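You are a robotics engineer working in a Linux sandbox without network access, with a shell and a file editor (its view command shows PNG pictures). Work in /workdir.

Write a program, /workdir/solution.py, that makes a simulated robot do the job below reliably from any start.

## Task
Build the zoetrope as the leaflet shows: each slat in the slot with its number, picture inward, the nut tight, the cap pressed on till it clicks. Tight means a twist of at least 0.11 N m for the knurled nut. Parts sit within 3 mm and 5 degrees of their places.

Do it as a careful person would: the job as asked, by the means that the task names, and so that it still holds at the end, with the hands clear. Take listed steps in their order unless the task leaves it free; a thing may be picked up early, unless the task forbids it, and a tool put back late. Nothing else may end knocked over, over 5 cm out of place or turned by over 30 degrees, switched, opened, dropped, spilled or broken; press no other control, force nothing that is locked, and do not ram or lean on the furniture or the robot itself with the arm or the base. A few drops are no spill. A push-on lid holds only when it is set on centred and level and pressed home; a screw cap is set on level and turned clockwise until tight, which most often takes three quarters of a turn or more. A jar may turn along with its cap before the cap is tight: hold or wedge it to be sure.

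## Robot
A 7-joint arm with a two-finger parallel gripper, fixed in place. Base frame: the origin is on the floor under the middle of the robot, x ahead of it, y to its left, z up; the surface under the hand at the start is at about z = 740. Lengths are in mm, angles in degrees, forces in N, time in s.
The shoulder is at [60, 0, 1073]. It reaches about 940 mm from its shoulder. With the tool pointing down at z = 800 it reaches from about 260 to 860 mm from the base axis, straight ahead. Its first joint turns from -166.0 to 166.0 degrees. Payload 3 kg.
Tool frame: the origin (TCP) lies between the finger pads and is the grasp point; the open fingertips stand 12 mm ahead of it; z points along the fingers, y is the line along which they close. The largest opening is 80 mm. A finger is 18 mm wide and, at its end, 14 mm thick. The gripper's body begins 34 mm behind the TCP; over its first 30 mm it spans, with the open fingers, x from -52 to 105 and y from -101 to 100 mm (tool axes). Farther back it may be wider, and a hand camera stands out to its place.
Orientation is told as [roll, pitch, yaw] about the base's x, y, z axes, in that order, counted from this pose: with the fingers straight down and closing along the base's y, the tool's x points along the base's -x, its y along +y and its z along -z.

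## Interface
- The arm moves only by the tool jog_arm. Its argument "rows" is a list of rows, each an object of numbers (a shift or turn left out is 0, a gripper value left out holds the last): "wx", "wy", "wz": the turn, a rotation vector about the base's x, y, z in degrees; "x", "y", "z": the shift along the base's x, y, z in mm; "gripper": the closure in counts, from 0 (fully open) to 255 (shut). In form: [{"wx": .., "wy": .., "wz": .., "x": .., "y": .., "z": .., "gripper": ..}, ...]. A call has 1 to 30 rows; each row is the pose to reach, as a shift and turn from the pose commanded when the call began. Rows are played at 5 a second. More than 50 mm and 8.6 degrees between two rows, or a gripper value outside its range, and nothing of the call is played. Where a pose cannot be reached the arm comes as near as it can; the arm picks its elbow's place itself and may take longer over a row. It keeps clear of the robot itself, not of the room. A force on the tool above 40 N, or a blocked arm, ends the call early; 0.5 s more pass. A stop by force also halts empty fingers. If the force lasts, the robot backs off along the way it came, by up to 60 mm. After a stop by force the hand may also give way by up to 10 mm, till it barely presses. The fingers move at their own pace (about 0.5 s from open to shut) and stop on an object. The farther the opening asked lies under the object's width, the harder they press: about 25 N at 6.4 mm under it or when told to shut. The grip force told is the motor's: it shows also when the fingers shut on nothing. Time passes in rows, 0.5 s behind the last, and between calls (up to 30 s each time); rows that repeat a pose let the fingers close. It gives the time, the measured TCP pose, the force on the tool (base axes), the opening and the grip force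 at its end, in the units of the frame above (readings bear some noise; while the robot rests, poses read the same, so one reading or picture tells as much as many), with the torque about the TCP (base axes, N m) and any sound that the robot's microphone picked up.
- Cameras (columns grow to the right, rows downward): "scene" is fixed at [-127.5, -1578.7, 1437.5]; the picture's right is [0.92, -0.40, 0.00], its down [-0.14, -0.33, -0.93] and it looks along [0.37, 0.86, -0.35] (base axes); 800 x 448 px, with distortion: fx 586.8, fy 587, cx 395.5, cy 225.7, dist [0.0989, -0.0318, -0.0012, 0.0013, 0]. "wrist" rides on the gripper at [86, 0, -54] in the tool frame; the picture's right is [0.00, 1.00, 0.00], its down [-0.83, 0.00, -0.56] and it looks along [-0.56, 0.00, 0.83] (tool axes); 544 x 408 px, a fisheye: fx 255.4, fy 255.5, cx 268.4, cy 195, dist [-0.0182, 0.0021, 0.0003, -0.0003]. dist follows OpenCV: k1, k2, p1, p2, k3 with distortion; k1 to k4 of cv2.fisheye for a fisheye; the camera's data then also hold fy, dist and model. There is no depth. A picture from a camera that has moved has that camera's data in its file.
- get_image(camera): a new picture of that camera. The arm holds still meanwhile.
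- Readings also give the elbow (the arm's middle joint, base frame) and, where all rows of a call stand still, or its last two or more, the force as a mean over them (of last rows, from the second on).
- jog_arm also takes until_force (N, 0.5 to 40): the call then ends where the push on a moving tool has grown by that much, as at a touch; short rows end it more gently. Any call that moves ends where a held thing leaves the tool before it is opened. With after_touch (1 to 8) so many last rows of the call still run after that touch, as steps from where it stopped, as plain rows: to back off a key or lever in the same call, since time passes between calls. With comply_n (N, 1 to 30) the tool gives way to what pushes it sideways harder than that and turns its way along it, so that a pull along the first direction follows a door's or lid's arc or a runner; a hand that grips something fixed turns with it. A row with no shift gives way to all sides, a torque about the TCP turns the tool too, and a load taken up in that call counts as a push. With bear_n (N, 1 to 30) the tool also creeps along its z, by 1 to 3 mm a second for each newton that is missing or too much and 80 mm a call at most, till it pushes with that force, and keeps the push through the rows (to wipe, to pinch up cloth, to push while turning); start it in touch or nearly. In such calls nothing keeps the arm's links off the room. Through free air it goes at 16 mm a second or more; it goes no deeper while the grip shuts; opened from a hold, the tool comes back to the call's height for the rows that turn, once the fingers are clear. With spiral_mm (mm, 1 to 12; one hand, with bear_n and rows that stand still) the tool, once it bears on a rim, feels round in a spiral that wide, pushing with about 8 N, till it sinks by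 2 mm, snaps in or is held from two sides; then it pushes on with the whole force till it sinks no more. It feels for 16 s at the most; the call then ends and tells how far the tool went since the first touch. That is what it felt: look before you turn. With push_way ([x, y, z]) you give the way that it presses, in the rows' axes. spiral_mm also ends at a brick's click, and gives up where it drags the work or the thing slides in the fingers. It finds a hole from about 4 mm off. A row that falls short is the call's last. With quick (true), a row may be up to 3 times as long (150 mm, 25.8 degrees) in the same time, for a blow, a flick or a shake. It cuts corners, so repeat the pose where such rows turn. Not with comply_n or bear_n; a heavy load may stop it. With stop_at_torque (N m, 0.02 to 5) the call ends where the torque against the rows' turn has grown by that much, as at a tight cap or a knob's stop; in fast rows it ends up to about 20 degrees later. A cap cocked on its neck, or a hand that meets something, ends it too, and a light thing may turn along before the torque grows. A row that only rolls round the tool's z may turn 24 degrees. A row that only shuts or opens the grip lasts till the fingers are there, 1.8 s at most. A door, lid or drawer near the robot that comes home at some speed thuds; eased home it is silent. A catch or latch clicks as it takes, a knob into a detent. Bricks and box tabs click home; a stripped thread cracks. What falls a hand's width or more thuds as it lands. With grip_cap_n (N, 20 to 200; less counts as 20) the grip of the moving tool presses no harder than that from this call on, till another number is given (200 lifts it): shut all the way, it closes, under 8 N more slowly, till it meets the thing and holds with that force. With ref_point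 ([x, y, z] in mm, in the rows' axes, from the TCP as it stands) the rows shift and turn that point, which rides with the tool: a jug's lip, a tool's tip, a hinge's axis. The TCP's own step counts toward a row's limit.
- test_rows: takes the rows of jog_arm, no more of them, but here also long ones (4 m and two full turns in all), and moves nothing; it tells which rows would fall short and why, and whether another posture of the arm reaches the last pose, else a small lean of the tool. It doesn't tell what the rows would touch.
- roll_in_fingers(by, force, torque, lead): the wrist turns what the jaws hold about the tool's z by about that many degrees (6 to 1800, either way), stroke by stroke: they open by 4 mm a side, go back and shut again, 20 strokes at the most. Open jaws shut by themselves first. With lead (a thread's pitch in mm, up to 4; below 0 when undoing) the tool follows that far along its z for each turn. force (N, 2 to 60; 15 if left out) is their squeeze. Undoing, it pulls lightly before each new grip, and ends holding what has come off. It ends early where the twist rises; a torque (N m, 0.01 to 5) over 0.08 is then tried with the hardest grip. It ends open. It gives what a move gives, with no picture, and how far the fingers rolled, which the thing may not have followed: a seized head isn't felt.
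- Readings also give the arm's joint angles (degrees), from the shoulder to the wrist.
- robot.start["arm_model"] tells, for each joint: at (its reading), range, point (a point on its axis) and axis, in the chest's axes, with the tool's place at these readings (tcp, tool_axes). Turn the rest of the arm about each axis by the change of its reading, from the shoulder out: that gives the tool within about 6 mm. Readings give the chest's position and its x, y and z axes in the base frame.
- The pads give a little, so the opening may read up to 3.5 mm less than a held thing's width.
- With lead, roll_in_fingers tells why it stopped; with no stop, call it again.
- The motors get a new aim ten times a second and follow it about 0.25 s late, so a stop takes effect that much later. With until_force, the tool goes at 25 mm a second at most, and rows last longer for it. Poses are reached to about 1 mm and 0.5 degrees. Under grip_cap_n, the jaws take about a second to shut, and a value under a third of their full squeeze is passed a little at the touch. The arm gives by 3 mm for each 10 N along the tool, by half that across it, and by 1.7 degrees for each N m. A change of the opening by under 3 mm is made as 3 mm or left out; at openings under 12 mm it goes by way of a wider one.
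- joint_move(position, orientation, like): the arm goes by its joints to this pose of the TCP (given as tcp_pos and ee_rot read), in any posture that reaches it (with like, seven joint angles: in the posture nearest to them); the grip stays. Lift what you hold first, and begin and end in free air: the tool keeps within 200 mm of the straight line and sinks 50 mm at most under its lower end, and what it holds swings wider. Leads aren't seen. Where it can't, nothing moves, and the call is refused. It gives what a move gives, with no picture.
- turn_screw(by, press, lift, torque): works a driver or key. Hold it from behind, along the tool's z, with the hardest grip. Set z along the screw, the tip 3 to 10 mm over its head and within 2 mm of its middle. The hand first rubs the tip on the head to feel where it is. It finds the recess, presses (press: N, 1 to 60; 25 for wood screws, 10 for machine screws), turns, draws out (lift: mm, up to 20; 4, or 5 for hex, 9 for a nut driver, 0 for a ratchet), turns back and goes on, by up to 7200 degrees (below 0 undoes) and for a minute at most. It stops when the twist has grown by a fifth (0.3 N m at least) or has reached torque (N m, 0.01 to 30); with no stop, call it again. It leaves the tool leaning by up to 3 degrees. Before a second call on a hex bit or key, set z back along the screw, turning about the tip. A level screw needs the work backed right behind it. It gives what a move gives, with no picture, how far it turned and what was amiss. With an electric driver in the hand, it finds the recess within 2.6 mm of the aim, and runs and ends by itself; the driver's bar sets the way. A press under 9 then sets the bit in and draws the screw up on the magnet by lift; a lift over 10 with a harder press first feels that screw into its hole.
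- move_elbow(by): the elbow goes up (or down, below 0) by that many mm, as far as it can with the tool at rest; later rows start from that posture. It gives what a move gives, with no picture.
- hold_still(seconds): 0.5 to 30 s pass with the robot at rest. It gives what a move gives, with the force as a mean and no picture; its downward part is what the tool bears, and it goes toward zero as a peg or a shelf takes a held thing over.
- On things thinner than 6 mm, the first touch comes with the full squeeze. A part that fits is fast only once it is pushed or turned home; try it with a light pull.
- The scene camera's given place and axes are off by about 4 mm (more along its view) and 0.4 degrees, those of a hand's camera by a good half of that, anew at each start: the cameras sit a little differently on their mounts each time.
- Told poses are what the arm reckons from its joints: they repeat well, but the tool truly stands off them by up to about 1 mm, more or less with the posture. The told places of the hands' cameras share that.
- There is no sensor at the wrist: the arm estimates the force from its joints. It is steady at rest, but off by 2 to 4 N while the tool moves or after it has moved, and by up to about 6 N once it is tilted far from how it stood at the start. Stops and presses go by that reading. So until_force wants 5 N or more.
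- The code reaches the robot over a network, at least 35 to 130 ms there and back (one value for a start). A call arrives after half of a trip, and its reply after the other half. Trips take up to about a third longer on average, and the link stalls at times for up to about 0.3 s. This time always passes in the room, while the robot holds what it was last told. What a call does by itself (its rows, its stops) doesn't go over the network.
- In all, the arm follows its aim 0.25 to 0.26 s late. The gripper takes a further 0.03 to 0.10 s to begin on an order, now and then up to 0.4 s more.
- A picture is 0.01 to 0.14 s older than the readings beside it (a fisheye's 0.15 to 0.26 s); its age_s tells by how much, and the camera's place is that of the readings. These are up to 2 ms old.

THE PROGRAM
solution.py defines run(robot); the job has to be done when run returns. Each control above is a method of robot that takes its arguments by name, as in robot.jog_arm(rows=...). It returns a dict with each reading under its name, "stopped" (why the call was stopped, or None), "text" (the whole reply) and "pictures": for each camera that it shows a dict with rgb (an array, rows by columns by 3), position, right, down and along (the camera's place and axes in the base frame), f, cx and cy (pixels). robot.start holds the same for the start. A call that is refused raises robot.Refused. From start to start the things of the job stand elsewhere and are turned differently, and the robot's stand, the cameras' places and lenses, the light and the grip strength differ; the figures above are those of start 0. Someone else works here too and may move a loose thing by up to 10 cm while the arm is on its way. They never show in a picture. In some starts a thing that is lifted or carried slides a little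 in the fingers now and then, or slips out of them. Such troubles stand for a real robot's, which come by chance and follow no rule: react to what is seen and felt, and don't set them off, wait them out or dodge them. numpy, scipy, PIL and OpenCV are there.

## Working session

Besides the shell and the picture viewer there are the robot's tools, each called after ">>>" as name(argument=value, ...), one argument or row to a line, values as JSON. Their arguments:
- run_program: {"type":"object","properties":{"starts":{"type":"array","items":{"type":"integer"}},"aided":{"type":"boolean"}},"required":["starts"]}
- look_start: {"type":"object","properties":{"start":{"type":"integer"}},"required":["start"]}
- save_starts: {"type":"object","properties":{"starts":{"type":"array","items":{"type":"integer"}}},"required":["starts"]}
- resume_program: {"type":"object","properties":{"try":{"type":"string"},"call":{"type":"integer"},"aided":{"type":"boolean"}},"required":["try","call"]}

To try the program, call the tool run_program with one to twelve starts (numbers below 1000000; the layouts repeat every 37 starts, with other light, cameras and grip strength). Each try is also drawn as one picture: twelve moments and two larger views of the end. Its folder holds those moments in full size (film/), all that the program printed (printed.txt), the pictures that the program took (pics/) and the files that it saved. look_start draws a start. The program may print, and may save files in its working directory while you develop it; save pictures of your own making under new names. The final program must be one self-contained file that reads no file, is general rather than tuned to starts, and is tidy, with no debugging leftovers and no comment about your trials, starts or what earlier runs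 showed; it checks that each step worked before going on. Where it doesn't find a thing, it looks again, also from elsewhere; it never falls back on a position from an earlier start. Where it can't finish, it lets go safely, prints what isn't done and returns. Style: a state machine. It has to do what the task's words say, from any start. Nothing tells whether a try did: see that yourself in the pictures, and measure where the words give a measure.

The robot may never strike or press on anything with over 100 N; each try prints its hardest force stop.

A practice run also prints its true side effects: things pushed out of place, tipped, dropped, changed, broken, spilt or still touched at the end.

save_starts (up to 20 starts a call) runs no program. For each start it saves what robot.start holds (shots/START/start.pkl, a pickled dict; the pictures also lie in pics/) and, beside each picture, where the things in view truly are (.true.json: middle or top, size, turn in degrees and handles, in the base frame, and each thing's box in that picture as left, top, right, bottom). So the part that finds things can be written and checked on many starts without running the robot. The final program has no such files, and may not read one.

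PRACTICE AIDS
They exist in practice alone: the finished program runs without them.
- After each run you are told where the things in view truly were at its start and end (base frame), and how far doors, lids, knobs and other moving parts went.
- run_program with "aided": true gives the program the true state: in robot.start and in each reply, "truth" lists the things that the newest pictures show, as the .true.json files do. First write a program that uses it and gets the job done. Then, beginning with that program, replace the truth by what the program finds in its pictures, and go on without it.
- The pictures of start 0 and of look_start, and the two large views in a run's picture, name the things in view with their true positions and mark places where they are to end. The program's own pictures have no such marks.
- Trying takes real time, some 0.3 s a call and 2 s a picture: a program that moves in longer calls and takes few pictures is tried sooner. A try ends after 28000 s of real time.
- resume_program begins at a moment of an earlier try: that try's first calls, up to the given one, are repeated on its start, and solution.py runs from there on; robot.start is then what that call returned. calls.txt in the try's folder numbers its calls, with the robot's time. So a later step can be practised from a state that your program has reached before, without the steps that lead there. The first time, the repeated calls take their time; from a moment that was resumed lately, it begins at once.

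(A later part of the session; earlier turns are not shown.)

```bash
cd /workdir; cat src/78_scout.py src/85_hand.py
```

```text
# ---------------------------------------------------------------- looking for things

# Turn from the azimuth, height above the bench, lean, and shift outward and to the left.
CALIBRATION_POSES = [(-90, 250, 0, 0, 0), (-90, 165, 0, 30, -30), (0, 165, 0, 0, 50), (0, 190, 25, 75, -40),
                     (90, 165, 0, -30, -30), (90, 250, 0, 0, 60), (180, 165, 0, 0, 0), (90, 190, 22, 0, 60)]


class Scout:
    """Takes pictures, and enters what they show in the bench's model."""

    def __init__(self, arm, bench, pilot):
        self.arm, self.bench, self.pilot = arm, bench, pilot
        self.just_found = None

    def look_from(self, poses, close=False):
        """Views from these poses or from as near as the arm gets; only close ones may be taken down among things."""
        views = []
        for pose in poses:
            roomy = close and self.pilot.choose([Grip(pose.place + by * UP, pose.axes, cost=by) for by in (0, 30, 60)],
                                                least=12)
            pose = roomy or self.pilot.aloft(pose)
            if pose is None:
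                continue
            with suppress(Setback):
                self.pilot.travel(Grip(pose.place, pose.axes))
                views.append(self.arm.look())
        if not views:
            raise Setback("there is no place to look from")
        return views

    def look_over(self, place, height, spins=(-90, 0, 90, 180), aside=70, close=False):
        """Views of a place from above and a little aside, with the hand turned in several ways."""
        yaws = self.arm.chain.azimuth(place) + np.array(spins)
        over = at(place, self.bench.table + height)
        return self.look_from((Pose(over - aside * heading(yaw), tool_axes(yaw)) for yaw in yaws), close)

    def look_round(self, thing, pose):
        """Views of a thing from five sides, from as near as suits its size."""
        middle, small = pose.world(thing.middle), thing in STACK
        return self.look_over(middle, middle[2] - self.bench.table + (50 if small else 150), (-110, -40, 30, 100, 170),
                              0 if small else 70, small)

    def sweep(self, reach, azimuths, lean):
        azimuths = np.unique(np.clip(azimuths, -105, 105))
        if abs(azimuths[-1] - self.arm.joints[0]) < abs(azimuths[0] - self.arm.joints[0]):
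            azimuths = azimuths[::-1]
        return self.look_from(Pose(self.arm.chain.polar(reach, azimuth, self.bench.table + 320),
                                   tool_axes(azimuth, lean)) for azimuth in azimuths)

    def sweep_near(self, shift=0.0):
        return self.sweep(400, np.arange(-105, 106, 35) + shift, 0)

    def sweep_far(self, shift=0.0):
        return self.sweep(660, self.arm.chain.azimuth(self.bench.place(FOOT)) + np.arange(-66, 67, 22) + shift, 20)

    def plan(self, views, centre, height, half, step):
        return Plan(views, at(centre, self.bench.table + height), half, step, self.bench.wood)

    def calibrate_on_disk(self):
        bench, disk = self.bench, self.bench.place(DISK)
        frame = upright(disk, self.arm.chain.azimuth(disk))
        views = self.look_from(frame.carry(Pose(np.array([out, left, height]), tool_axes(spin, lean)))
                               for spin, height, lean, out, left in CALIBRATION_POSES)
        errors, table, left_over = calibrate([view.shot for view in views], disk, bench.table)
        if left_over > 0.5:
            raise Setback("the pictures of the disk do not agree")
        self.arm.errors, bench.table = errors, table
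        return [View(view.shot, errors) for view in views]

    def survey(self, shift):
        """Looks over the whole bench, sets the camera right, and finds the kit."""
        arm, bench = self.arm, self.bench
        views = self.sweep_near(shift)
        spots = spot_disk(self.plan(views, arm.chain.shoulder, Disk.FLOOR, 850, 4))
        if not spots:
            raise Setback("the disk does not show")
        bench.enter(DISK, upright(at(spots[0], bench.table)))
        bench.wood = wood_tone(views, bench.pose(DISK))
        near = self.calibrate_on_disk()
        views = [View(view.shot, arm.errors) for view in views]
        if not (self.find_disk(near, spots[0], 30) and self.find_foot(views, arm.chain.shoulder, 850)):
            raise Setback("the disk or the foot does not show")
        self.chart(views + self.sweep_far(shift / 2))

    def chart(self, views):
        bench, foot = self.bench, self.bench.place(FOOT)
        if not (self.find_foot(views, foot, 110) and self.find_hoop(views, foot, 700)):
            raise Setback("the foot or the hoop does not show")
        facing = bearing_of(bench.place(HOOP) - bench.place(DISK)) + 90
        facing += 180 * (heading(facing) @ (self.arm.chain.shoulder - foot) < 0)
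        leaflets = spot_leaflet(self.plan(views, foot, 0, 800, 4), facing)
        if not leaflets or not self.find_racks(views, facing):
            raise Setback("the leaflet or a rack does not show")
        bench.enter(LEAFLET, leaflets[0])
        low, high = (self.plan(views, foot, height, 750, 3) for height in (10, 30))
        for part in (COLUMN, BEARING, COLLAR, NUT, CAP):
            self.pick_out(part, views, high if part is COLUMN else low, 0.25)
        bench.mark_extent()

    def accept(self, thing, fits, least, points=12):
        """Enters the best of some fits, if enough of its outline lies on edges."""
        best = max(fits, key=lambda fit: fit.share(points), default=None)
        if best is None or best.share(points) < least:
            return False
        self.bench.enter(thing, upright(best.pose.place, best.pose.facing))
        return True

    def fit_disk(self, views, centre, half, spread):
        """The first fit of the disk near a place whose lines and hues agree with the views; None if there is none."""
        bench, filled = self.bench, self.bench.filled(DISK)
        floor = at(centre, (bench.home(DISK).place[2] if DISK in bench.done else bench.table) + Disk.FLOOR)
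        for spot in [floor] + spot_disk(Plan(views, floor, half + 80, 2.0)):
            for facing in (bench.pose(DISK).facing, slot_one(views, spot)):
                fit = fit_outline(views, partial(DISK.outline, filled=filled), upright(spot - Disk.FLOOR * UP, facing),
                                  spread, 7, lines=True)
                if fit.share(30) > 0.6 and sectors_agree(views, fit.pose, filled):
                    return fit
        return None

    def find_disk(self, views, centre, half):
        return self.accept(DISK, filter(None, [self.fit_disk(views, centre, half, TURNING)]), 0)

    def fit_standing(self, thing, views, guesses, reach):
        return [fit_outline(views, thing.outline, upright(at(guess, self.bench.table)), SLIDING, reach)
                for guess in guesses]

    def find_foot(self, views, centre, half):
        guesses = spot_round(self.plan(views, centre, Foot.EDGE, half + Foot.RADIUS, 3), "green", 0, Foot.RADIUS, 0.4)
        return self.accept(FOOT, self.fit_standing(FOOT, views, guesses, 7), 0.4, 30)

    def find_hoop(self, views, centre, half):
        plan = self.plan(views, centre, Hoop.HEIGHT, half + Hoop.SKIRT, 3)
        guesses = spot_round(plan, "red", Hoop.INNER, Hoop.SKIRT + 8, 0.3)
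        return self.accept(HOOP, self.fit_standing(HOOP, views, guesses, 7), 0.3, 40)

    def fit_racks(self, views, centre, half, facing, filled):
        plan = self.plan(views, centre, Rack.FLOOR + Slat.HEIGHT - 5, half + 220, 3)
        return [fit_outline(views, posed(Slat.head, *filled), guess.raised(self.bench.table - guess.place[2]),
                            TURNING / 1.5, 5) for guess in spot_racks(plan, facing, filled)]

    def find_racks(self, views, facing):
        """Finds both full racks, and numbers their slats by the hues of the balls."""
        bench = self.bench
        fits = sorted(self.fit_racks(views, bench.place(FOOT), 380, facing, Rack.slots), key=Fit.share)[-2:]
        colours = np.array([ball_colour(views, fit.pose.carry(slot)) for fit in fits for slot in Rack.slots])
        errors = hue_error(colours[:, None], Slat.HUES)
        slots, numbers = linear_sum_assignment(errors ** 2)
        if len(fits) < 2 or errors[slots, numbers].max() > 25:
            return False
        for rack, fit in zip(RACKS, fits):
            self.accept(rack, [fit], 0)
        for (rack, slot), index in zip(product(RACKS, Rack.slots), numbers):
            bench.put(SLATS[index], rack, slot)
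        return True

    def pick_out(self, part, views, plan, least):
        """Finds a small part that stands on the bench, by its tint and then by its outline."""
        bench = self.bench
        depth, side, _ = np.moveaxis(bench.pose(LEAFLET).local(plan.grid), -1, 0)
        masked = (depth < 0) & (abs(side) < Leaflet.WIDTH / 2)
        masked |= plan.within(bench.place(DISK), Disk.RADIUS * (DISK not in bench.done))
        masked |= plan.within(bench.place(HOOP), Hoop.SKIRT + 4) & ~plan.within(bench.place(HOOP), Hoop.INNER - 4)
        for other in STACK:
            if other is not part and bench.knows(other):
                masked |= plan.within(bench.place(other), other.radius)
        guesses = spot_round(plan, part.tint, part.hole, part.radius, 0.2, masked)
        return self.accept(part, self.fit_standing(part, views, guesses, 5), least)

    def find(self, thing, views, centre, half):
        """Finds a thing that stands by itself, within this distance of a place."""
        if thing in RACKS:
            fits = self.fit_racks(views, centre, half, self.bench.pose(thing).facing, self.bench.filled(thing))
            return self.accept(thing, [fit for fit in fits if self.holds_its_slats(thing, views, fit.pose)], 0.4)
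        finder = {DISK: self.find_disk, FOOT: self.find_foot, HOOP: self.find_hoop}.get(thing)
        if finder:
            return finder(views, centre, half)
        far = half > 60
        plan = self.plan(views, centre, thing.height - 4, half + 2 * thing.radius, 3 if far else 1.5)
        return self.pick_out(thing, views, plan, 0.35 if far else 0.5)

    def holds_its_slats(self, rack, views, pose):
        return np.median([hue_error(ball_colour(views, pose.carry(slot)), slat.hue)
                          for slat, slot in zip(self.bench.slats_in(rack), self.bench.filled(rack))]) < 25

    def check(self, thing, view, half=30):
        """Measures a thing anew from close by; one that a search has just found may fail to show in one view."""
        stands = self.find(thing, [view], self.bench.place(thing), half)
        if stands and thing.stances:
            stands = fit_stance([view], thing, self.bench.place(thing)).pose.tilt < 1
        if not stands and thing is not self.just_found:
            raise Lost(thing)

    def check_spindle(self, view):
        self.check(DISK if DISK in self.bench.done else FOOT, view, 20)

    def check_drum(self, view):
        """Sees by the heads of its slats that the full drum stands where it stood."""
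        drum = self.bench.pose(DISK)
        fit = fit_outline([view], posed(Slat.head, *DISK.slots), drum, TURNING, 5)
        if (fit.share(30) < 0.3 or apart(fit.pose.place, drum.place) > 6) and DISK is not self.just_found:
            raise Lost(DISK)

    def face_slat(self, slat, grip):
        """A view of a slat in its rack, of its front if that can be had, with the hand turned much as for this grip."""
        pose, solids = self.bench.pose(slat), self.bench.solids((slat, self.bench.holder(slat)))
        ball, stands = pose.world(Slat.HEIGHT / 2 * UP), []
        for yaw, front, rise in product((60, 90, 120, -60, -90, -120), (90, 60, -90), (135, 165, 195, 225)):
            stand = pose.carry(Grip(np.array([front, 0, rise]), tool_axes(yaw), grip.opening))
            sight = stand.world(CAMERA) - ball
            hidden = cylinder_distance(solids, ball, unit(sight), 30, np.linalg.norm(sight), 0) < 12
            if abs(unit(sight) @ pose.axes[:, 0]) > 0.3:
                turned = angle_between(stand.axes, grip.axes)
                stands.append(stand.dearer(rise / 10 - front / 6 + turned / 10 + 99 * hidden))
        stand = self.pilot.choose(stands)
        if stand is None:
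            raise Setback(f"there is no place from which to look at {slat.name}")
        self.pilot.travel(stand)
        return self.arm.look()

    def check_slat(self, slat, view):
        """Measures a slat in its rack anew, and the rack as long as it holds enough slats; tells the slat's pose."""
        bench = self.bench
        rack, slot = bench.stands[slat]
        row = fit_outline([view], posed(Slat.head, *bench.filled(rack)), bench.pose(rack),
                          TURNING * [0.5, 0.5, 1, 1, 1, 0.15], 7)
        own = fit_outline([view], Slat.head, row.pose.carry(slot), np.array([0.5, 0.5, 0.01, 0.01, 2, 0.3]), 4)
        from_behind = own.pose.local(view.origin)[0] < 0
        if own.share() > 0.5 and (from_behind or hue_error(ball_colour([view], own.pose), slat.hue) < 25):
            if len(bench.filled(rack)) > 3:
                self.accept(rack, [row], 0)
            return upright(own.pose.place, own.pose.facing)
        if slat is self.just_found:
            return bench.pose(slat)
        raise Lost(slat)

    def is_home(self, part, views):
        """Whether a part shows at its place on the spindle, in views from close above that."""
        home = self.bench.home(part)
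        if part is DISK:
            facing = slot_one(views, home.world(Disk.FLOOR * UP))
            fit = fit_outline(views, DISK.outline, home.spun(facing), TURNING, 5, lines=True)
        else:
            fit = fit_outline(views, part.outline, home, SLIDING / 4, 3)
        return fit.share(60 * len(views)) > 0.5 and apart(fit.pose.place, home.place) < 2.5

    def measure_held(self, spin):
        """Corrects the grip by how the thing shows over bare bench, as it may have slid or swung between the pads."""
        thing, grip = self.pilot.load
        view, = self.look_over(self.bench.free_spots[self.bench.clearances().argmax()], 0, (spin,))
        tool, outline = view.shot.tool, posed(thing.outline, grip.holding(upright(0 * UP)))
        fit = fit_outline([view], outline, tool, BETWEEN_PADS, 16)
        if fit.share() > 0.5:
            self.pilot.load = thing, grip.holding(fit.pose).relate(replace(grip, place=tool.place, axes=tool.axes))

    def measure_hoop(self, view):
        """Corrects the grip by how the hoop shows in the hand, where its far side may droop or rise."""
        grip, tool = self.pilot.load[1], self.arm.aim
        guesses = (grip.holding(tool.carry(Pose(0 * UP, turn(droop * FRONT)))) for droop in (0, 1.5, -1.5, 3, -3))
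        fit = max((fit_outline([view], HOOP.outline, guess, TILTING, 7) for guess in guesses), key=Fit.share)
        if fit.share(40) < 0.3:
            raise Setback("the hoop does not show in the hand")
        self.pilot.load = HOOP, fit.pose.relate(replace(grip, place=tool.place, axes=tool.axes))

    def search(self, thing, lost_at):
        """Looks for a thing near where it was lost, then from higher up, and then all over the bench.

        If it shows clearly nowhere, it may be half hidden at the place that looked most like it.
        """
        bench, views, misses = self.bench, [], []
        centre = bench.place(thing if thing in bench.stands else FOOT) if lost_at is None else lost_at
        self.just_found = thing
        may_be_home = thing is bench.next and thing in STACK and thing.slides and apart(centre, bench.place(FOOT)) < 60
        if may_be_home and self.is_home(thing, self.look_over(bench.place(FOOT), 185, aside=0)):
            bench.mount(thing)
            return
        for look, half in ((partial(self.look_over, centre, 230), 170), (partial(self.look_over, centre, 330), 380),
                           (self.sweep_near, 700), (self.sweep_far, 900)):
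            with suppress(Setback):
                views += look()
                if (self.find_standing(thing, views, centre, half)
                        or self.find_fallen(thing, views, centre, half, misses)):
                    return
        trust, pose = max(misses, key=lambda miss: miss[0], default=(0, None))
        if trust < 0.38:
            raise GiveUp(f"the {thing.name} is not to be found")
        bench.enter_fallen(thing, pose)

    def find_standing(self, thing, views, centre, half):
        """Finds a thing upright on the bench.

        For a slat it only looks where its rack is, and for a small part where that may be.
        """
        bench = self.bench
        if thing not in SLATS:
            return self.find(thing, views, centre, half) and not thing.stances
        if bench.knows(thing) and bench.holder(thing):
            self.find(bench.holder(thing), views, bench.place(bench.holder(thing)), 110)
        return False

    def find_fallen(self, thing, views, centre, half, misses):
        """Finds a thing that lies in any way; the likeliest poses are looked at again from all round.

        Those that do not stand up to that are added to the misses, and are less likely from then on.
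        """
        bench = self.bench
        if thing not in ORDER or (thing is DISK and DISK in bench.done):
            return False
        if thing is DISK:
            fit = self.fit_disk(views, centre, half, 3 * FREE)
            if fit:
                bench.enter_fallen(DISK, fit.pose)
            return bool(fit)

        def promise(verdict):
            trust, pose = verdict
            return trust * 0.6 ** sum(apart(pose.world(thing.middle), miss.world(thing.middle)) < 25
                                      for _, miss in misses)

        hunt = Hunt(thing, views, bench)
        guesses = [bench.home(thing), *([bench.pose(thing)] if thing in bench.stands else [])]
        verdicts = hunt.best(guesses, hunt.seeds(centre, half, self.arm.chain.shoulder))
        for _ in range(2):
            verdict = max(verdicts, key=promise)
            if promise(verdict) < 0.17:
                break
            misses.append((0, verdict[1]))
            with suppress(Setback):
                trust, pose = Hunt(thing, self.look_round(thing, verdict[1]), bench).confirm(verdict[1])
                if trust > 0.5:
                    bench.enter_fallen(thing, pose)
                    return True
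                if trust > 0.38:
                    misses[-1] = trust, pose
        return False


# ---------------------------------------------------------------- holding and letting go

# Where to try again, along the thing's x and y, when it lands on a rim. The second try is sure to land on it.
HOLE_SEARCH = [(0, 0), (4.5, 0), (1.3, 0), (-1.3, 0), (0, 1.3), (0, -1.3), (2.6, 0), (-2.6, 0)]
SLOT_SEARCH = [(0, 0), (-4.5, 0), (0, 1.8), (0, -1.8), (1.5, 0), (-1.5, 0)]
# The same for a slat that is held by its edges, which is centred along the slot but may have swung across it.
CROSS_SEARCH = [(0, 0), (-4.5, 0), (1.1, 0), (-1.1, 0), (2.2, 0), (-2.2, 0), (3.3, 0), (-3.3, 0), (0, 1.5), (0, -1.5)]
# The same for a part that is on the spindle's thin tip already and lands on the shoulder below.
SHOULDER_SEARCH = [(0, 0), (0.8, 0), (-0.8, 0), (0, 0.8), (0, -0.8), (1.1, 1.1), (-1.1, -1.1), (1.1, -1.1), (-1.1, 1.1)]


class Hand:
    """Takes hold of things, feels them into their holes, and lets them go."""

    def __init__(self, arm, bench, pilot):
        self.arm, self.bench, self.pilot = arm, bench, pilot

    @property
    def thing(self):
        return self.pilot.load and self.pilot.load[0]

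    @property
    def grip(self):
        return self.pilot.load[1]

    @property
    def pose(self):
        """The pose that is commanded for the thing in the hand."""
        return self.grip.holding(self.arm.aim)

    def holds(self):
        return bool(self.pilot.load) and self.arm.gap > self.grip.width - max(2.5, self.grip.width / 6)

    def check_hold(self):
        if not self.holds():
            raise Setback("the fingers hold nothing")

    def reach_for(self, grip):
        """Goes down to a grip from above it, feeling for anything in the way; the last few mm may be given up."""
        arm = self.arm
        arm.line(grip.backed(max(20, arm.aim.place[2] - grip.place[2])), grip.opening)
        if arm.feel(grip, 12, step=5):
            short = arm.tool.place[2] - grip.place[2]
            if short > 4:
                raise Setback("the fingers met something on their way down")
            grip = grip.backed(max(0, short) + 1)
        arm.line(grip, rest=1)

    def close_on(self, grip):
        self.reach_for(grip)
        self.arm.fingers(0)
        if not -max(2.5, grip.width / 6) < self.arm.gap - grip.width < 2.5:
            raise Setback(f"the fingers shut to {self.arm.gap:.1f} mm instead of {grip.width:.1f} mm")

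    def take(self, thing, pose, grip):
        self.close_on(grip)
        miss = grip.local(self.arm.tool.place) * [1, 0, 1]
        self.pilot.load = thing, pose.relate(replace(grip, place=grip.world(miss)))
        self.bench.away.add(thing)

    def draw_out(self):
        self.arm.line(self.arm.aim.backed(24), step=8)
        self.check_hold()

    def bring(self, pose, **pace):
        """Moves what is held straight to a pose."""
        self.arm.line(pose.carry(self.grip), **pace)

    def sink(self, mouth, depth, force):
        """Lowers what is held through a pose; tells how far below that it gets, up to a depth."""
        self.bring(mouth.raised(self.pose.place[2] - mouth.place[2]), step=3, swing=2, rest=2)
        met = self.arm.feel(mouth.raised(-depth).carry(self.grip), force)
        self.check_hold()
        return mouth.place[2] - self.grip.holding(self.arm.tool).place[2] if met else depth

    def feel_in(self, mouth, depth, enough, force, shifts):
        """Lowers what is held into a slot or onto the spindle; tells whether it went to this depth at the first go.

        Where it lands on the rim, it tries a little to the sides. A thing that has slid down in the fingers lands
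        early each time, so a try also counts as in, or is made again, where it sinks by enough more than another.
        """
        tries, sinks = [mouth.shifted(mouth.axes @ [*shift, 0]) for shift in shifts], {}
        while tries:
            over = tries.pop(0)
            sinks[over] = self.sink(over, depth, force)
            if sinks[over] > min(0, *sinks.values()) + enough:
                return list(sinks.values()) == [depth]
            self.arm.lift(15, step=5)
            best = max(sinks, key=sinks.get)
            if sinks[best] > sinks[over] + enough:
                tries.insert(0, best)
        raise Setback(f"the {self.thing.name} does not go in")

    def wring(self, twist):
        """Turns the shut fingers clockwise, step by step; tells whether that comes to take such a twist."""
        arm = self.arm
        arm.settle()
        slack, twists = arm.moment[2], []
        for _ in range(8):
            arm.line(arm.aim.spun(-2.5), rest=2)
            arm.settle()
            twists.append(arm.moment[2] - slack)
            if len(twists) > 3 and np.mean(twists[-3:]) > twist:
                return True
        return False

    def release(self, opening, rise, rows=3, step=8.0):
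        self.arm.fingers(opening, rows)
        self.pilot.load = None
        self.arm.line(self.arm.aim.backed(rise), step=step)

    def release_slat(self):
        """Opens just enough to let go, so that the fingers keep the slat upright while it settles."""
        self.release(self.grip.width + 3.5, 24, rows=8, step=6)
```

```bash
cd /workdir; cat src/80_plan.py
```

```text
# ---------------------------------------------------------------- thinking ahead

YAWS = np.arange(0, 360, 15.0)


def from_above(grip):
    return grip.axes[2, 2] < -0.52 and abs(grip.axes[2, 1]) < 0.48


class Planner:
    """Works out where to take hold and where to put things, on the bench as it is or as it will be."""

    def __init__(self, arm, bench):
        self.arm, self.bench, self.pilot = arm, bench, Pilot(arm, bench)

    def on(self, bench):
        return Planner(self.arm, bench)

    def best(self, grips, without, rises, **demands):
        """The best of some grips, with a small liking for those that turn the hand least."""
        grips = [grip.dearer(angle_between(self.arm.aim.axes, grip.axes) / 60) for grip in grips if from_above(grip)]
        return self.pilot.choose(grips, without, rises, **demands)

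    def grip(self, thing, grips=None, **demands):
        """The best grip on a thing where it is; fingers that shut along a slope are disliked."""
        pose = self.bench.pose(thing)
        ground = max(self.bench.table, pose.world(thing.points)[:, 2].min())
        grips = [pose.carry(grip).over(ground) for grip in (thing.grips if grips is None else grips)]
        return self.best([grip.dearer(400 * abs(grip.axes[2, 1])) for grip in grips], (thing,), (0, thing.rise),
                         **demands)

    def true_grip(self, thing, **demands):
        return self.grip(thing, [grip for grip in thing.grips if grip.true], **demands)

    def is_handy(self, thing):
        """Whether there will be a good grip on a thing when its turn has come; a slat may be taken before that."""
        return self.on(self.bench.before(SLATS[0] if thing in SLATS else thing)).true_grip(thing, least=7) is not None

    def gets_cramped(self, slat):
        """Whether a slat had better go to another slot of a rack now, before the drum's wall grows up beside it."""
        later = self.on(self.bench.before(slat)).true_grip(slat, least=7)
        if later and later.cost < 50:
            return False
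        grip = self.suited_grip(slat, (grip for grip in slat.grips if grip.true), self.free_slot)
        return grip is not None and (later is None or grip.cost < later.cost - 25)

    def fits_home(self, slat, grip):
        """Whether it is a slat's turn, and it can go into its slot with this grip as the drum stands."""
        at_home = self.bench.home(slat).carry(grip)
        return slat is self.bench.next and bool(self.pilot.choose([at_home], (slat,), (0, 25)))

    def suited_grip(self, slat, grips, suits):
        """The best of some grips on a slat that passes a test, to which it is told in the slat's frame."""
        pose = self.bench.pose(slat)
        return self.grip(slat, grips, accept=lambda grip: suits(slat, pose.relate(grip)))

    def direct_grip(self, slat):
        return self.suited_grip(slat, (grip for grip in slat.grips if grip.true), self.fits_home)

    def passing_grip(self, slat):
        """A grip with which a slat can be stood in some slot, or else be laid down in another way."""
        return self.suited_grip(slat, filter(from_above, slat.grips), self.free_slot) or self.grip(slat)

    def easy_slats(self, facings):
        """For each facing of the drum, how many of the next slats could go in without turning it."""
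        bench, counts = self.bench, np.zeros(len(facings), int)
        for count, slat in enumerate(slat for slat in bench.left if slat in SLATS and bench.knows(slat)):
            sides = ([grip for grip in slat.grips if grip.true and side * grip.axes[0, 1] > 0] for side in (1, -1))
            grips = [bench.pose(slat).relate(grip) for grip in map(partial(self.grip, slat), sides) if grip]
            for i in np.flatnonzero(counts == count):
                slots = [upright(bench.home(DISK).place, facings[i] + by).carry(HOMES[slat][1]) for by in (-5, 5)]
                counts[i] += any(self.pilot.reaches(slot.carry(grip) for slot in slots)
                                 for grip in grips or slat.straight)
        return counts

    def walled_in(self, facing):
        """How many slats would have no straight grip once the first three stand in a drum that faces this way."""
        bench = self.bench.before(SLATS[3]).imagined(DISK, upright(self.bench.place(FOOT), facing))
        return sum(not self.on(bench).grip(slat, slat.straight, least=7) for slat in SLATS[3:])

    def over_spindle(self, part, grip):
        """The tool's pose that holds a part over the spindle's tip; the disk is turned to suit its slats."""
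        tip = self.bench.pose(FOOT).world((Foot.SPINDLE + 14) * UP)
        grips = [replace(upright(tip, yaw).carry(grip), cost=0) for yaw in YAWS]
        if part is DISK:
            costs = 8 * (12 - self.easy_slats(YAWS)) + [50 * self.walled_in(facing) for facing in YAWS]
        else:
            costs = [abs(wrap(grip.facing - self.arm.chain.azimuth(tip) - 225)) / 10 for grip in grips]
        return self.best(map(Grip.dearer, grips, costs), (FOOT, *STACK), (0, -65 if part.slides else -20))

    def free_spot(self, thing, grip):
        """The tool's pose that puts a thing on the bench where there will be a good grip on it.

        It is held as it rests, or else tipped so little, or so little above the bench, that it settles that way.
        """
        bench = self.bench
        space = bench.clearances() - np.abs(thing.points - thing.middle).max()
        costs = np.linalg.norm(bench.free_spots - self.arm.aim.place, axis=1) + 20 * np.clip(60 - space, 0, None)

        def is_roomy(spot):
            return self.on(bench.before(thing).imagined(thing, upright(spot))).grip(thing, thing.straight, least=14)

        def leaves_handy(down):
            later = self.on(bench.imagined(thing, grip.holding(down)))
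            return thing not in SLATS or later.grip(thing, filter(from_above, thing.grips), least=7)

        spots = [bench.free_spots[i] for i in np.argsort(costs) if space[i] > 15]
        spots = list(islice(filter(is_roomy, spots[::3]), 12))
        ways = product(range(len(thing.rests)), thing.tips, (0, 4))
        for order, tip, gap in sorted(ways, key=lambda way: 4.5 * way[0] + abs(way[1]) + way[2]):
            way = thing.lying(gap * UP, turn(thing.rests[order]) @ turn(tip * grip.axes[:, 1])).carry(grip)
            if not from_above(way) or way.place[2] < 2 + box_depth(HAND, way.axes):
                continue
            for spot in spots:
                downs = (upright(spot, yaw).carry(replace(way, cost=0)) for yaw in YAWS)
                down = self.best(downs, (), (0, 45), least=2, accept=leaves_handy)
                if down:
                    return down
        return None

    def free_slot(self, slat, grip):
        """The holder and the slot for a slat held with this grip: its own, or one that it can be taken from again."""
        bench = self.bench
        if self.fits_home(slat, grip):
            return HOMES[slat]
        for holder in (DISK, *RACKS) if slat is bench.next else RACKS:
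            for slot in bench.free_slots(holder):
                pose = bench.pose(holder).carry(slot)
                if (self.pilot.choose([pose.carry(grip)], (slat,), (0, 40), least=7)
                        and self.on(bench.imagined(slat, pose).before(slat)).grip(slat, slat.straight, least=7)):
                    return holder, slot
        return None

    def drum_turn(self, turns):
        """The first of these turns that can be made by a slat in the drum, with that slat and its grip."""
        drum = self.bench.pose(DISK)
        for by, slat in product(turns, self.bench.slats_in(DISK)[::-1]):
            arc = [drum.spun(angle) for angle in np.linspace(0, by, int(abs(by) / 10) + 2)]
            grip = self.grip(slat, slat.straight,
                             accept=lambda grip: self.pilot.reaches(pose.carry(drum.relate(grip)) for pose in arc))
            if grip:
                return by, slat, grip
        return None

    def slides(self, thing):
        """The ways, as rows of shifts, along which a thing can slide to where it can be gripped; the shortest first."""
        bench, pose = self.bench, self.bench.pose(thing)
        points, solids = pose.world(thing.points), bench.solids((thing,))
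        low, inside = cKDTree(solids[solids[:, 2] < bench.table + 30, :2]), cKDTree(bench.free_spots[:, :2])

        def crowding(shift):
            return np.maximum(10 - low.query((points + shift)[:, :2])[0], 0).sum()

        def outside(shift):
            return inside.query((pose.world(thing.middle) + shift)[:2])[0]

        grips = [grip for grip in thing.grips if from_above(pose.carry(grip))]
        ways, reached, farthest = [[0 * UP]], {(0, 0, 0)}, outside(0) + 20
        for way in ways:
            moved, crowded = self.on(bench.imagined(thing, pose.shifted(way[-1]))), crowding(way[-1])
            if len(way) > 2 and not crowded and moved.grip(thing, grips[::len(grips) // 100 + 1], least=14):
                yield way
            for shift in way[-1] + lattice([0, 14, -14], [0, 14, -14], 0) * (len(way) < 18):
                if tuple(shift) not in reached and crowding(shift) <= crowded and outside(shift) < farthest:
                    reached.add(tuple(shift))
                    ways.append([*way, shift])

    def drag(self, thing):
        """The way of the shut fingers that press on a thing and slide it, as a whole or its first half for now."""
        pose = self.bench.pose(thing)
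        points = pose.world(thing.points)
        tops = (at(spot, points[np.hypot(*(points - spot).T[:2]) < 15, 2].max())
                for spot in pose.world(thing.middle * [[1], [0.4], [1.6]]))
        pokes = (Grip.poke(top, yaw, lean).dearer(apart(top, pose.world(thing.middle)))
                 for top, yaw, lean in product(tops, YAWS, (0, 15, -15, 30, -30, 45)))
        pokes = [poke for poke in pokes if self.pilot.choose([poke], (thing,), (0, 30))]
        ways = list(islice(self.slides(thing), 0, 24, 3)) if pokes else []
        for way in ways + [way[:len(way) // 2 + 1] for way in ways]:
            poke = self.best(pokes, (thing,), (0,), accept=lambda poke: all(
                self.pilot.choose([poke.shifted(shift)], (thing,)) for shift in way[::-1]))
            if poke:
                return [poke.shifted(shift) for shift in way]
        return None

    def rack_shift(self, thing, dragged):
        """A short drag of a rack that makes a thing handy, with the slat and the grip to drag it by."""
        bench = self.bench
        racks = [rack for rack in RACKS if apart(bench.place(rack), bench.place(thing)) < 290]
        for length, rack, direction in product((16, 24, 32, 42), racks, range(0, 360, 30)):
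            by, slats = length * heading(direction) - dragged[rack], bench.slats_in(rack)
            after = self.on(bench.imagined(rack, bench.pose(rack).shifted(by)))
            if not (self.has_way(rack, by) and (after.is_handy(thing) if thing in SLATS else after.grip(thing, least=6))
                    and all(map(after.is_handy, slats))):
                continue
            for slat in sorted(slats, key=lambda slat: apart(bench.place(slat), bench.place(rack))):
                grip = self.grip(slat, slat.straight, least=7,
                                 accept=lambda grip: after.pilot.choose([grip.shifted(by)], (slat,), (0, 45)))
                if grip:
                    return by, slat, grip
        return None

    def has_way(self, rack, by):
        """Whether a rack with its slats can slide so far without meeting anything, now or later."""
        bench, load = self.bench, (rack, *self.bench.slats_in(rack))
        others = cKDTree(np.r_[bench.solids(load), bench.before(HOOP).solids(load)])
        points = np.concatenate([bench.pose(thing).world(thing.points) for thing in load])
        gaps = [others.query(points + share * by)[0].min() for share in (0, 0.33, 0.67, 1)]
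        return min(gaps) > min(gaps[0] - 1, 6)
```

```bash
cd /workdir; cat src/90_job.py
```

```text
# ---------------------------------------------------------------- the job

class State(Enum):
    SURVEY = auto()
    CHOOSE = auto()
    FETCH = auto()
    SET_DOWN = auto()
    SHIFT_RACK = auto()
    DRAG = auto()
    THREAD = auto()
    TIGHTEN = auto()
    UNSCREW = auto()
    PRESS = auto()
    SEAT_SLAT = auto()
    TURN_DRUM = auto()
    STRAIGHTEN = auto()
    SEAT_HOOP = auto()
    INSPECT = auto()
    RECOVER = auto()
    SEARCH = auto()
    POSTPONE = auto()
    GIVE_UP = auto()
    DONE = auto()


class Job:
    """The state machine: each state is the method of its name, which returns the next state."""
    PATIENCE, ROUNDS = 80, 20

    def __init__(self, robot):
        self.arm, self.bench = Arm(robot), Bench()
        self.pilot, self.planner = Pilot(self.arm, self.bench), Planner(self.arm, self.bench)
        self.scout, self.hand = Scout(self.arm, self.bench, self.pilot), Hand(self.arm, self.bench, self.pilot)
        self.thing = None
        self.lost_at = None
        self.trouble = "it takes too many steps"
        self.slats_upright = False
        self.asides = {}
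        self.counts = Counter()
        self.dragged = {rack: np.zeros(3) for rack in RACKS}

    def run(self, state=State.SURVEY):
        while state is not State.DONE:
            if self.count("steps", self.bench.next) > self.PATIENCE:
                state = State.GIVE_UP
            state = self.step(state)

    def step(self, state):
        try:
            return getattr(self, state.name.lower())()
        except Lost as trouble:
            self.trouble, self.thing, self.lost_at = trouble, trouble.thing, None
            return State.SEARCH
        except Setback as trouble:
            self.trouble = trouble
            return State.RECOVER
        except GiveUp as trouble:
            self.trouble = trouble
            return State.POSTPONE

    def count(self, *key):
        """How often this has come up, this time included."""
        self.counts[key] += 1
        return self.counts[key]

    def survey(self):
        self.scout.survey(17 * (self.count("survey") % 3 - 1))
        return State.CHOOSE

    def choose(self):
        """Goes on with the next thing, or first sees to one that the drum would be in the way of."""
        bench, self.thing = self.bench, self.hand.thing or self.bench.next
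        if not len(bench.free_spots):
            return State.SURVEY
        if self.hand.thing:
            return self.placing()
        if self.thing is None:
            return State.INSPECT
        if self.thing is CAP and bench.knows(CAP) and bench.holder(CAP):
            return State.PRESS
        if self.thing is HOOP and not self.slats_upright and bench.knows(HOOP) and not bench.lies_askew(HOOP):
            return State.STRAIGHTEN
        return self.look_ahead() or State.FETCH

    def look_ahead(self):
        """The state that sees to a later thing which is out of place or would get hard to take, if there is one."""
        bench, planner = self.bench, self.planner
        ahead = SLATS[self.thing.number:] if self.thing in SLATS else (COLLAR, NUT, CAP) if self.thing is DISK else ()
        for later in ahead:
            if not bench.knows(later) or later in (*bench.done, *bench.postponed) or self.counts["ahead", later] > 2:
                continue
            if later in STACK:
                state = not planner.is_handy(later) and State.FETCH
            elif self.thing is SLATS[0]:
                state = not planner.is_handy(later) and State.SHIFT_RACK
            else:
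                state = (bench.lies_askew(later) or planner.gets_cramped(later)) and State.FETCH
            if state:
                self.thing = later
                self.count("ahead", later)
                return state
        return None

    def placing(self):
        """The state that puts down what is held."""
        if self.thing in SLATS:
            return State.SEAT_SLAT
        if self.thing is not self.bench.next or not self.hand.grip.true:
            return State.SET_DOWN
        if self.thing is HOOP:
            return State.SEAT_HOOP if self.slats_upright else State.SET_DOWN
        return State.THREAD

    # Taking things up and putting them aside

    def fetch(self):
        bench, planner, thing = self.bench, self.planner, self.thing
        if not bench.knows(thing) or (bench.lies_askew(thing) and thing is not self.scout.just_found):
            raise Lost(thing)
        grip = planner.direct_grip(thing) if thing in SLATS else planner.grip(thing)
        if grip is None and thing in SLATS:
            can_turn = thing is bench.next and bench.slats_in(DISK) and not bench.lies_askew(thing)
            if can_turn and planner.true_grip(thing) and self.count("turn", thing) < 3:
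                return State.TURN_DRUM
            grip = planner.passing_grip(thing)
        if grip is None:
            return State.DRAG if bench.lies_askew(thing) else State.SHIFT_RACK
        if thing in SLATS and not grip.true:
            self.scout.check_spindle(*self.scout.look_over(bench.place(DISK), 230, (90,)))
        pose, grip = self.look_before_taking(thing, grip)
        if pose is None:
            return State.FETCH
        self.scout.just_found = None
        if bench.holder(thing) is FOOT:
            bench.lose(thing)
            self.hand.take(thing, pose, grip)
            return State.TIGHTEN if self.count("tighten") % 3 else State.UNSCREW
        self.hand.take(thing, pose, replace(grip, true=False) if thing in STACK and pose.tilt > 1 else grip)
        self.hand.draw_out()
        return self.placing()

    def look_before_taking(self, thing, grip):
        """Measures a thing from close by and hovers over the grip; tells its pose and the grip, unless it has moved."""
        arm, bench, scout = self.arm, self.bench, self.scout
        planned, holder = bench.pose(thing), bench.holder(thing)
        if holder in RACKS:
            pose = scout.check_slat(thing, scout.face_slat(thing, grip))
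        else:
            self.pilot.travel(grip.backed(min(thing.rise, 80)))
            if holder:
                scout.check_spindle(arm.look())
            elif not bench.lies_askew(thing):
                scout.check(thing, arm.look())
            pose = bench.pose(thing)
        if apart(bench.place(thing), planned.place) > 5 or angle_between(pose.axes, planned.axes) > 4:
            return None, None
        grip = pose.carry(planned.relate(grip))
        if holder in RACKS:
            self.pilot.travel(grip.backed(30))
        return pose, grip

    def set_down(self):
        """Puts what is held on the bench, where it can be taken with a better grip."""
        arm, bench, hand, thing = self.arm, self.bench, self.hand, self.thing
        down = self.planner.free_spot(thing, hand.grip)
        if down is None:
            raise GiveUp(f"there is no free place for the {thing.name}")
        self.pilot.travel(down.backed(30))
        hand.check_hold()
        arm.feel(down.backed(0.5), 8, step=4)
        pose = hand.pose
        hand.release(hand.grip.width + 5, 24, rows=6)
        hand.release(down.opening, 21, rows=1)
        stands = thing not in SLATS and min(pose.tilt, 180 if thing in (NUT, CAP) else 180 - pose.tilt) < 40
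        standing = upright(at(pose.world(thing.middle), bench.table), pose.facing * (thing is DISK))
        bench.enter(thing, standing if stands else pose)
        return State.CHOOSE

    def drag(self):
        """Slides a thing under the fingertips out of a place where it cannot be gripped."""
        arm, bench, thing = self.arm, self.bench, self.thing
        way = None if bench.holder(thing) else self.planner.drag(thing)
        if way is None:
            raise GiveUp(f"there is no way to take hold of the {thing.name}")
        self.pilot.travel(way[0].raised(25))
        self.scout.just_found = None
        if arm.feel(way[0].raised(-8), 7):
            for step in way[1:]:
                arm.wipe(step, 8)
            bench.enter(thing, way[-1].carry(way[0].relate(bench.pose(thing))))
        arm.lift(25, step=8)
        return State.CHOOSE

    def shift_rack(self):
        """Drags a rack a little by one of its slats, to make room for the hand."""
        arm, bench = self.arm, self.bench
        shift = self.planner.rack_shift(self.thing, self.dragged)
        if shift is None:
            self.counts["ahead", self.thing] = 3
            return State.DRAG if self.thing is bench.next else State.CHOOSE
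        by, slat, grip = shift
        rack = bench.holder(slat)
        pose, grip = self.look_before_taking(slat, grip)
        if pose:
            self.hand.close_on(grip)
            arm.feel(grip.shifted(by), 18, step=2.5)
            moved = at(arm.tool.place - grip.place, 0)
            self.dragged[rack] += moved
            bench.enter(rack, bench.pose(rack).shifted(0.93 * moved))
            self.hand.release(9, 30, rows=5)
        return State.CHOOSE

    # The parts on the spindle

    def thread(self):
        arm, bench, hand, part = self.arm, self.bench, self.hand, self.thing
        hover = self.planner.over_spindle(part, hand.grip)
        if hover is None:
            return State.SET_DOWN
        self.pilot.travel(hover)
        view = arm.look()
        hand.check_hold()
        if part is not DISK:
            self.scout.check_spindle(view)
        tip = upright(bench.pose(FOOT).world(Foot.SPINDLE * UP), hand.pose.facing)
        if apart(tip.place, hand.pose.place) > 6:
            return State.THREAD
        arm.heard = ""
        if part is CAP:
            hand.feel_in(tip, 12, 5, 8, HOLE_SEARCH)
            hand.release(2 * CAP.radius + 14, 30)
            bench.put(CAP, FOOT, HOMES[CAP][1].raised(1))
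            return State.PRESS
        if part is NUT:
            hand.feel_in(tip, 24, 9, 8, HOLE_SEARCH)
            return State.TIGHTEN
        hand.feel_in(tip, 14, 9, 10, HOLE_SEARCH)
        shoulder = upright(at(hand.pose.place, bench.table + Foot.SHOULDER), tip.facing)
        depth = min(shoulder.place[2] - bench.home(part).place[2] - 1.5, hand.grip.place[2] + 7)
        hand.feel_in(shoulder, depth, depth / 2, 10, SHOULDER_SEARCH)
        return self.leave_on_spindle()

    def leave_on_spindle(self):
        """Lets go of the part and draws the hand clear; a loose one has to show at its place."""
        arm, bench, part = self.arm, self.bench, self.thing
        bench.mount(part)
        if part is DISK:
            bench.enter(DISK, upright(bench.place(DISK), self.hand.pose.facing))
        self.hand.release(2 * part.radius + 14, bench.table + Foot.SPINDLE + 45 - arm.aim.place[2], step=15)
        view = arm.look()
        with suppress(Lost):
            self.scout.check_spindle(view)
        if part.slides and not self.scout.is_home(part, [view]):
            bench.lose(part)
            raise Lost(part)
        return State.CHOOSE

    def tighten(self):
        """Runs the nut down, and then feels that it takes well over the twist that counts as tight."""
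        arm, bench = self.arm, self.bench
        highest = bench.home(NUT).place[2] + NUT.grip + 6
        self.pilot.load = None
        for _ in range(5):
            stopped = arm.call("roll_in_fingers", by=720, force=15, torque=0.16, lead=1.0)["stopped"]
            arm.line(replace(arm.aim, place=at(bench.place(FOOT), min(arm.aim.place[2], highest))), step=3)
            if stopped:
                break
        arm.fingers(0)
        if abs(arm.gap - 2 * NUT.radius) > 5:
            raise Setback("the nut is not on the spindle")
        bench.put(NUT, FOOT, upright((arm.aim.place[2] - NUT.grip - bench.table) * UP))
        if not self.hand.wring(0.16):
            raise Setback("the nut is not tight")
        return self.leave_on_spindle()

    def unscrew(self):
        """Takes off a nut that does not get tight, to look at it on the bench."""
        arm = self.arm
        load, self.pilot.load = self.pilot.load, None
        for _ in range(4):
            if arm.call("roll_in_fingers", by=-720, force=25, lead=-1.0)["stopped"]:
                break
        arm.fingers(0)
        if arm.feel(arm.aim.raised(24), 10):
            raise Setback("the nut does not come off")
        self.pilot.load = load
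        return State.SET_DOWN

    def press(self):
        """Presses on the cap with the shut fingers, a little harder with each step, till it clicks."""
        arm, top = self.arm, self.bench.home(CAP).world(CAP.height * UP)
        poke = self.planner.best((Grip.poke(top, yaw) for yaw in YAWS), (FOOT, *STACK), (0, 20))
        if poke is None:
            raise GiveUp("the cap is out of reach")
        self.pilot.travel(poke.raised(20))
        self.scout.check_spindle(arm.look())
        poke = replace(poke, place=at(self.bench.place(FOOT), poke.place[2]))
        arm.line(poke.raised(12), rest=1)
        if not arm.feel(poke.raised(-4), 8):
            raise Lost(CAP)
        step = min(1.5 * self.count("press"), 4.5)
        for _ in range(int(24 / step)):
            if arm.heard_click or not arm.play(arm.rows_to(arm.aim.raised(-step), rest=2)):
                break
        arm.line(poke.raised(5), step=8)
        if not arm.heard_click:
            raise Setback("the cap does not click")
        return self.leave_on_spindle()

    # The slats

    def seat_slat(self):
        """Stands the slat that is held in its slot or, with a grip that does not fit there, in another for now."""
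        arm, bench, hand, slat = self.arm, self.bench, self.hand, self.thing
        stand = self.planner.free_slot(slat, hand.grip)
        if stand is None:
            return State.SET_DOWN
        holder, slot = stand
        depth, true_grip = holder.RIM - holder.FLOOR, hand.grip.true
        for high in (True, False):
            over = bench.pose(holder).carry(slot).raised(depth + 16).carry(hand.grip)
            self.pilot.travel(high and self.pilot.aloft(over) or over)
            view = arm.look()
            hand.check_hold()
            with nullcontext() if high else suppress(Lost):
                if holder is DISK and true_grip:
                    self.scout.check_spindle(view)
        mouth = bench.pose(holder).carry(slot).raised(depth)
        smooth = hand.feel_in(mouth, depth - 3, 4, 7, SLOT_SEARCH if true_grip else CROSS_SEARCH)
        if not arm.reply["stopped"]:
            arm.lift(-2.5, step=1, rest=3)
        hand.release_slat()
        bench.put(slat, holder, slot)
        self.slats_upright = False
        if not (smooth and true_grip):
            self.measure_leans()
        return State.CHOOSE

    def turn_drum(self):
        """Turns the drum so that the next slots come within reach."""
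        turns = np.array([by for by in range(-165, 166, 15) if by])
        gains = self.planner.easy_slats(self.bench.pose(DISK).facing + turns) - abs(turns) / 200
        self.turn_by([turns[i] for i in np.argsort(-gains) if gains[i] > 0])
        return State.CHOOSE

    def turn_by(self, turns):
        """Makes the first of these turns that it can, by a slat that stands in the drum."""
        arm, bench = self.arm, self.bench
        way = self.planner.drum_turn(turns)
        if way is None:
            raise Setback("the drum cannot be turned as it has to be")
        by, slat, grip = way
        pose, grip = self.look_before_taking(slat, grip)
        if pose:
            drum = bench.pose(DISK)
            self.hand.close_on(grip)
            angles = np.r_[np.linspace(0, by, int(abs(by) / 3) + 2), by, by]
            arm.follow([drum.spun(angle).carry(drum.relate(grip)) for angle in angles])
            bench.enter(DISK, drum.spun(by))
            self.hand.release(8.5, 50, rows=8, step=6)
            self.scout.check_spindle(arm.look())

    def measure_leans(self):
        """How far each seated slat leans outward, and the views that tell it; one that is amiss is looked for."""
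        bench = self.bench
        views = self.scout.look_over(bench.place(DISK), 260, (-90, 90), aside=0)
        if not self.scout.find(DISK, views, bench.place(DISK), 20):
            raise Lost(DISK)
        homes = {slat: bench.home(slat) for slat in bench.done if slat in SLATS}
        if not all(abs(slat_lean(views, home)) < 6 for home in homes.values()):
            views += self.scout.look_over(bench.place(DISK), 260, (0, 180), aside=0)
        leans = {slat: slat_lean(views, home) for slat, home in homes.items()}
        for slat, lean in leans.items():
            if not abs(lean) < 6 and self.count("unseen", slat) < 3:
                bench.lose(slat)
                raise Lost(slat)
        return leans, views

    def straighten(self):
        """Pinches the tops of slats that lean, since the hoop only goes over upright ones.

        Where a pinch has left a slat leaning, the next one is set a little to the other side.
        """
        leans, _ = self.measure_leans()
        fussy = self.count("straighten") < self.ROUNDS
        crooked = [slat for slat, lean in leans.items() if lean > 2 or (fussy and lean < -2)]
        for slat in crooked:
            aside = np.clip(self.asides[slat] + 0.5 * np.sign(leans[slat]), -1.5, 1.5) if slat in self.asides else 0
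            pose = self.bench.pose(slat).carry(upright(aside * FRONT))
            grip = self.planner.best(map(pose.carry, slat.pinches), (slat,), (0, 30))
            if grip is None:
                self.turn_by((90, -90, 60, -60))
                break
            self.pilot.travel(grip.backed(25))
            self.arm.line(grip, step=10, rest=1)
            self.hand.release(grip.width, 12, rows=8, step=4)
            self.asides[slat] = aside
        self.slats_upright = not crooked
        return State.CHOOSE

    # The hoop

    def seat_hoop(self):
        arm, bench, hand = self.arm, self.bench, self.hand
        away = at(hand.pose.place - bench.place(DISK), 0)
        if hand.pose.place[2] < bench.place(DISK)[2]:
            hand.bring(hand.pose.shifted(unit(away) * max(0, 215 - np.linalg.norm(away))), step=8)
        grips = (upright(bench.home(HOOP).place + 24 * UP, yaw).carry(hand.grip) for yaw in YAWS)
        hover = self.planner.best((replace(grip, cost=abs(apart(grip.place, arm.chain.shoulder) - 540) / 20)
                                   for grip in grips), SLATS, (0, -24))
        if hover is None:
            return State.SET_DOWN
        self.pilot.travel(hover)
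        for gap in (19, 15):
            view = arm.look()
            hand.check_hold()
            self.scout.check_drum(view)
            self.scout.measure_hoop(view)
            hand.bring(upright(bench.home(HOOP).place + gap * UP, hand.pose.facing), step=3, swing=1, rest=2)
        arm.lift(2 - gap, step=1.5, rest=2)
        hand.release(24, 40, rows=5)
        bench.mount(HOOP)
        return State.CHOOSE

    def inspect(self):
        """Sees that the hoop sits at its place over upright slats; if not, it has to come off again.

        The first few times, it asks for a good margin.
        """
        leans, views = self.measure_leans()
        bench, home = self.bench, self.bench.home(HOOP)
        most_off, most_lean = (1.8, 2.2) if self.count("inspect") < 4 else (2.7, 2.9)
        fit = fit_outline(views, HOOP.outline, home.raised(2), TILTING, 7)
        seated = fit.share() > 0.4 and np.linalg.norm(fit.pose.place - home.place) < most_off and fit.pose.tilt < 1.6
        crooked = [slat.name for slat, lean in leans.items() if abs(lean) > most_lean]
        if not seated or (crooked and self.counts["straighten",] < self.ROUNDS):
            self.slats_upright = False
            bench.lose(HOOP)
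            raise Lost(HOOP)
        if crooked:
            print("Built, but these still lean:", ", ".join(crooked))
        return State.DONE

    # When something has gone wrong

    def recover(self):
        """Backs off after a setback.

        What is still held is tried again, and then set down for a new grip; what has left the fingers is looked for.
        """
        arm, hand = self.arm, self.hand
        arm.settle(1.5)
        holds, self.lost_at, self.scout.just_found = hand.holds(), arm.tool.place, None
        if not holds:
            arm.fingers(arm.gap + 14)
        if arm.aim.place[2] < self.pilot.clear_height(arm.aim):
            arm.play(arm.rows_to(arm.aim.backed(24), step=8))
        if holds:
            self.thing, tries = hand.thing, self.count("held", hand.thing)
            if tries % (4 if hand.thing in SLATS else 2) == 0:
                return State.SET_DOWN
            if hand.thing in SLATS:
                self.scout.measure_held(90 * (tries % 4 - 1))
        elif hand.thing:
            self.thing, self.pilot.load = hand.thing, None
            return State.SEARCH
        return State.CHOOSE

    def search(self):
        self.scout.search(self.thing, self.lost_at)
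        return State.CHOOSE

    def postpone(self):
        """Leaves a slat that cannot be had till the others are out of its way."""
        bench = self.bench
        if self.thing not in SLATS or self.hand.thing:
            return State.GIVE_UP
        bench.postponed.add(self.thing)
        return State.GIVE_UP if bench.next in (*bench.postponed, HOOP) else State.CHOOSE

    def give_up(self):
        """Puts down what is held, draws the hand clear, and tells what is left."""
        arm, bench, hand = self.arm, self.bench, self.hand
        with suppress(Setback, GiveUp):
            if hand.holds():
                self.thing = hand.thing
                self.set_down()
        with suppress(Setback):
            if hand.holds():
                arm.feel(arm.aim.raised(bench.table - arm.aim.place[2]), 8, step=4)
            hand.release(arm.gap + 14, max(0, bench.table + 260 - arm.aim.place[2]))
        left = [thing.name for thing in bench.left] or ["the last check"]
        print(f"Stopped, as {self.trouble}. Not done:", ", ".join(left))
        return State.DONE


def run(robot):
    Job(robot).run()
```

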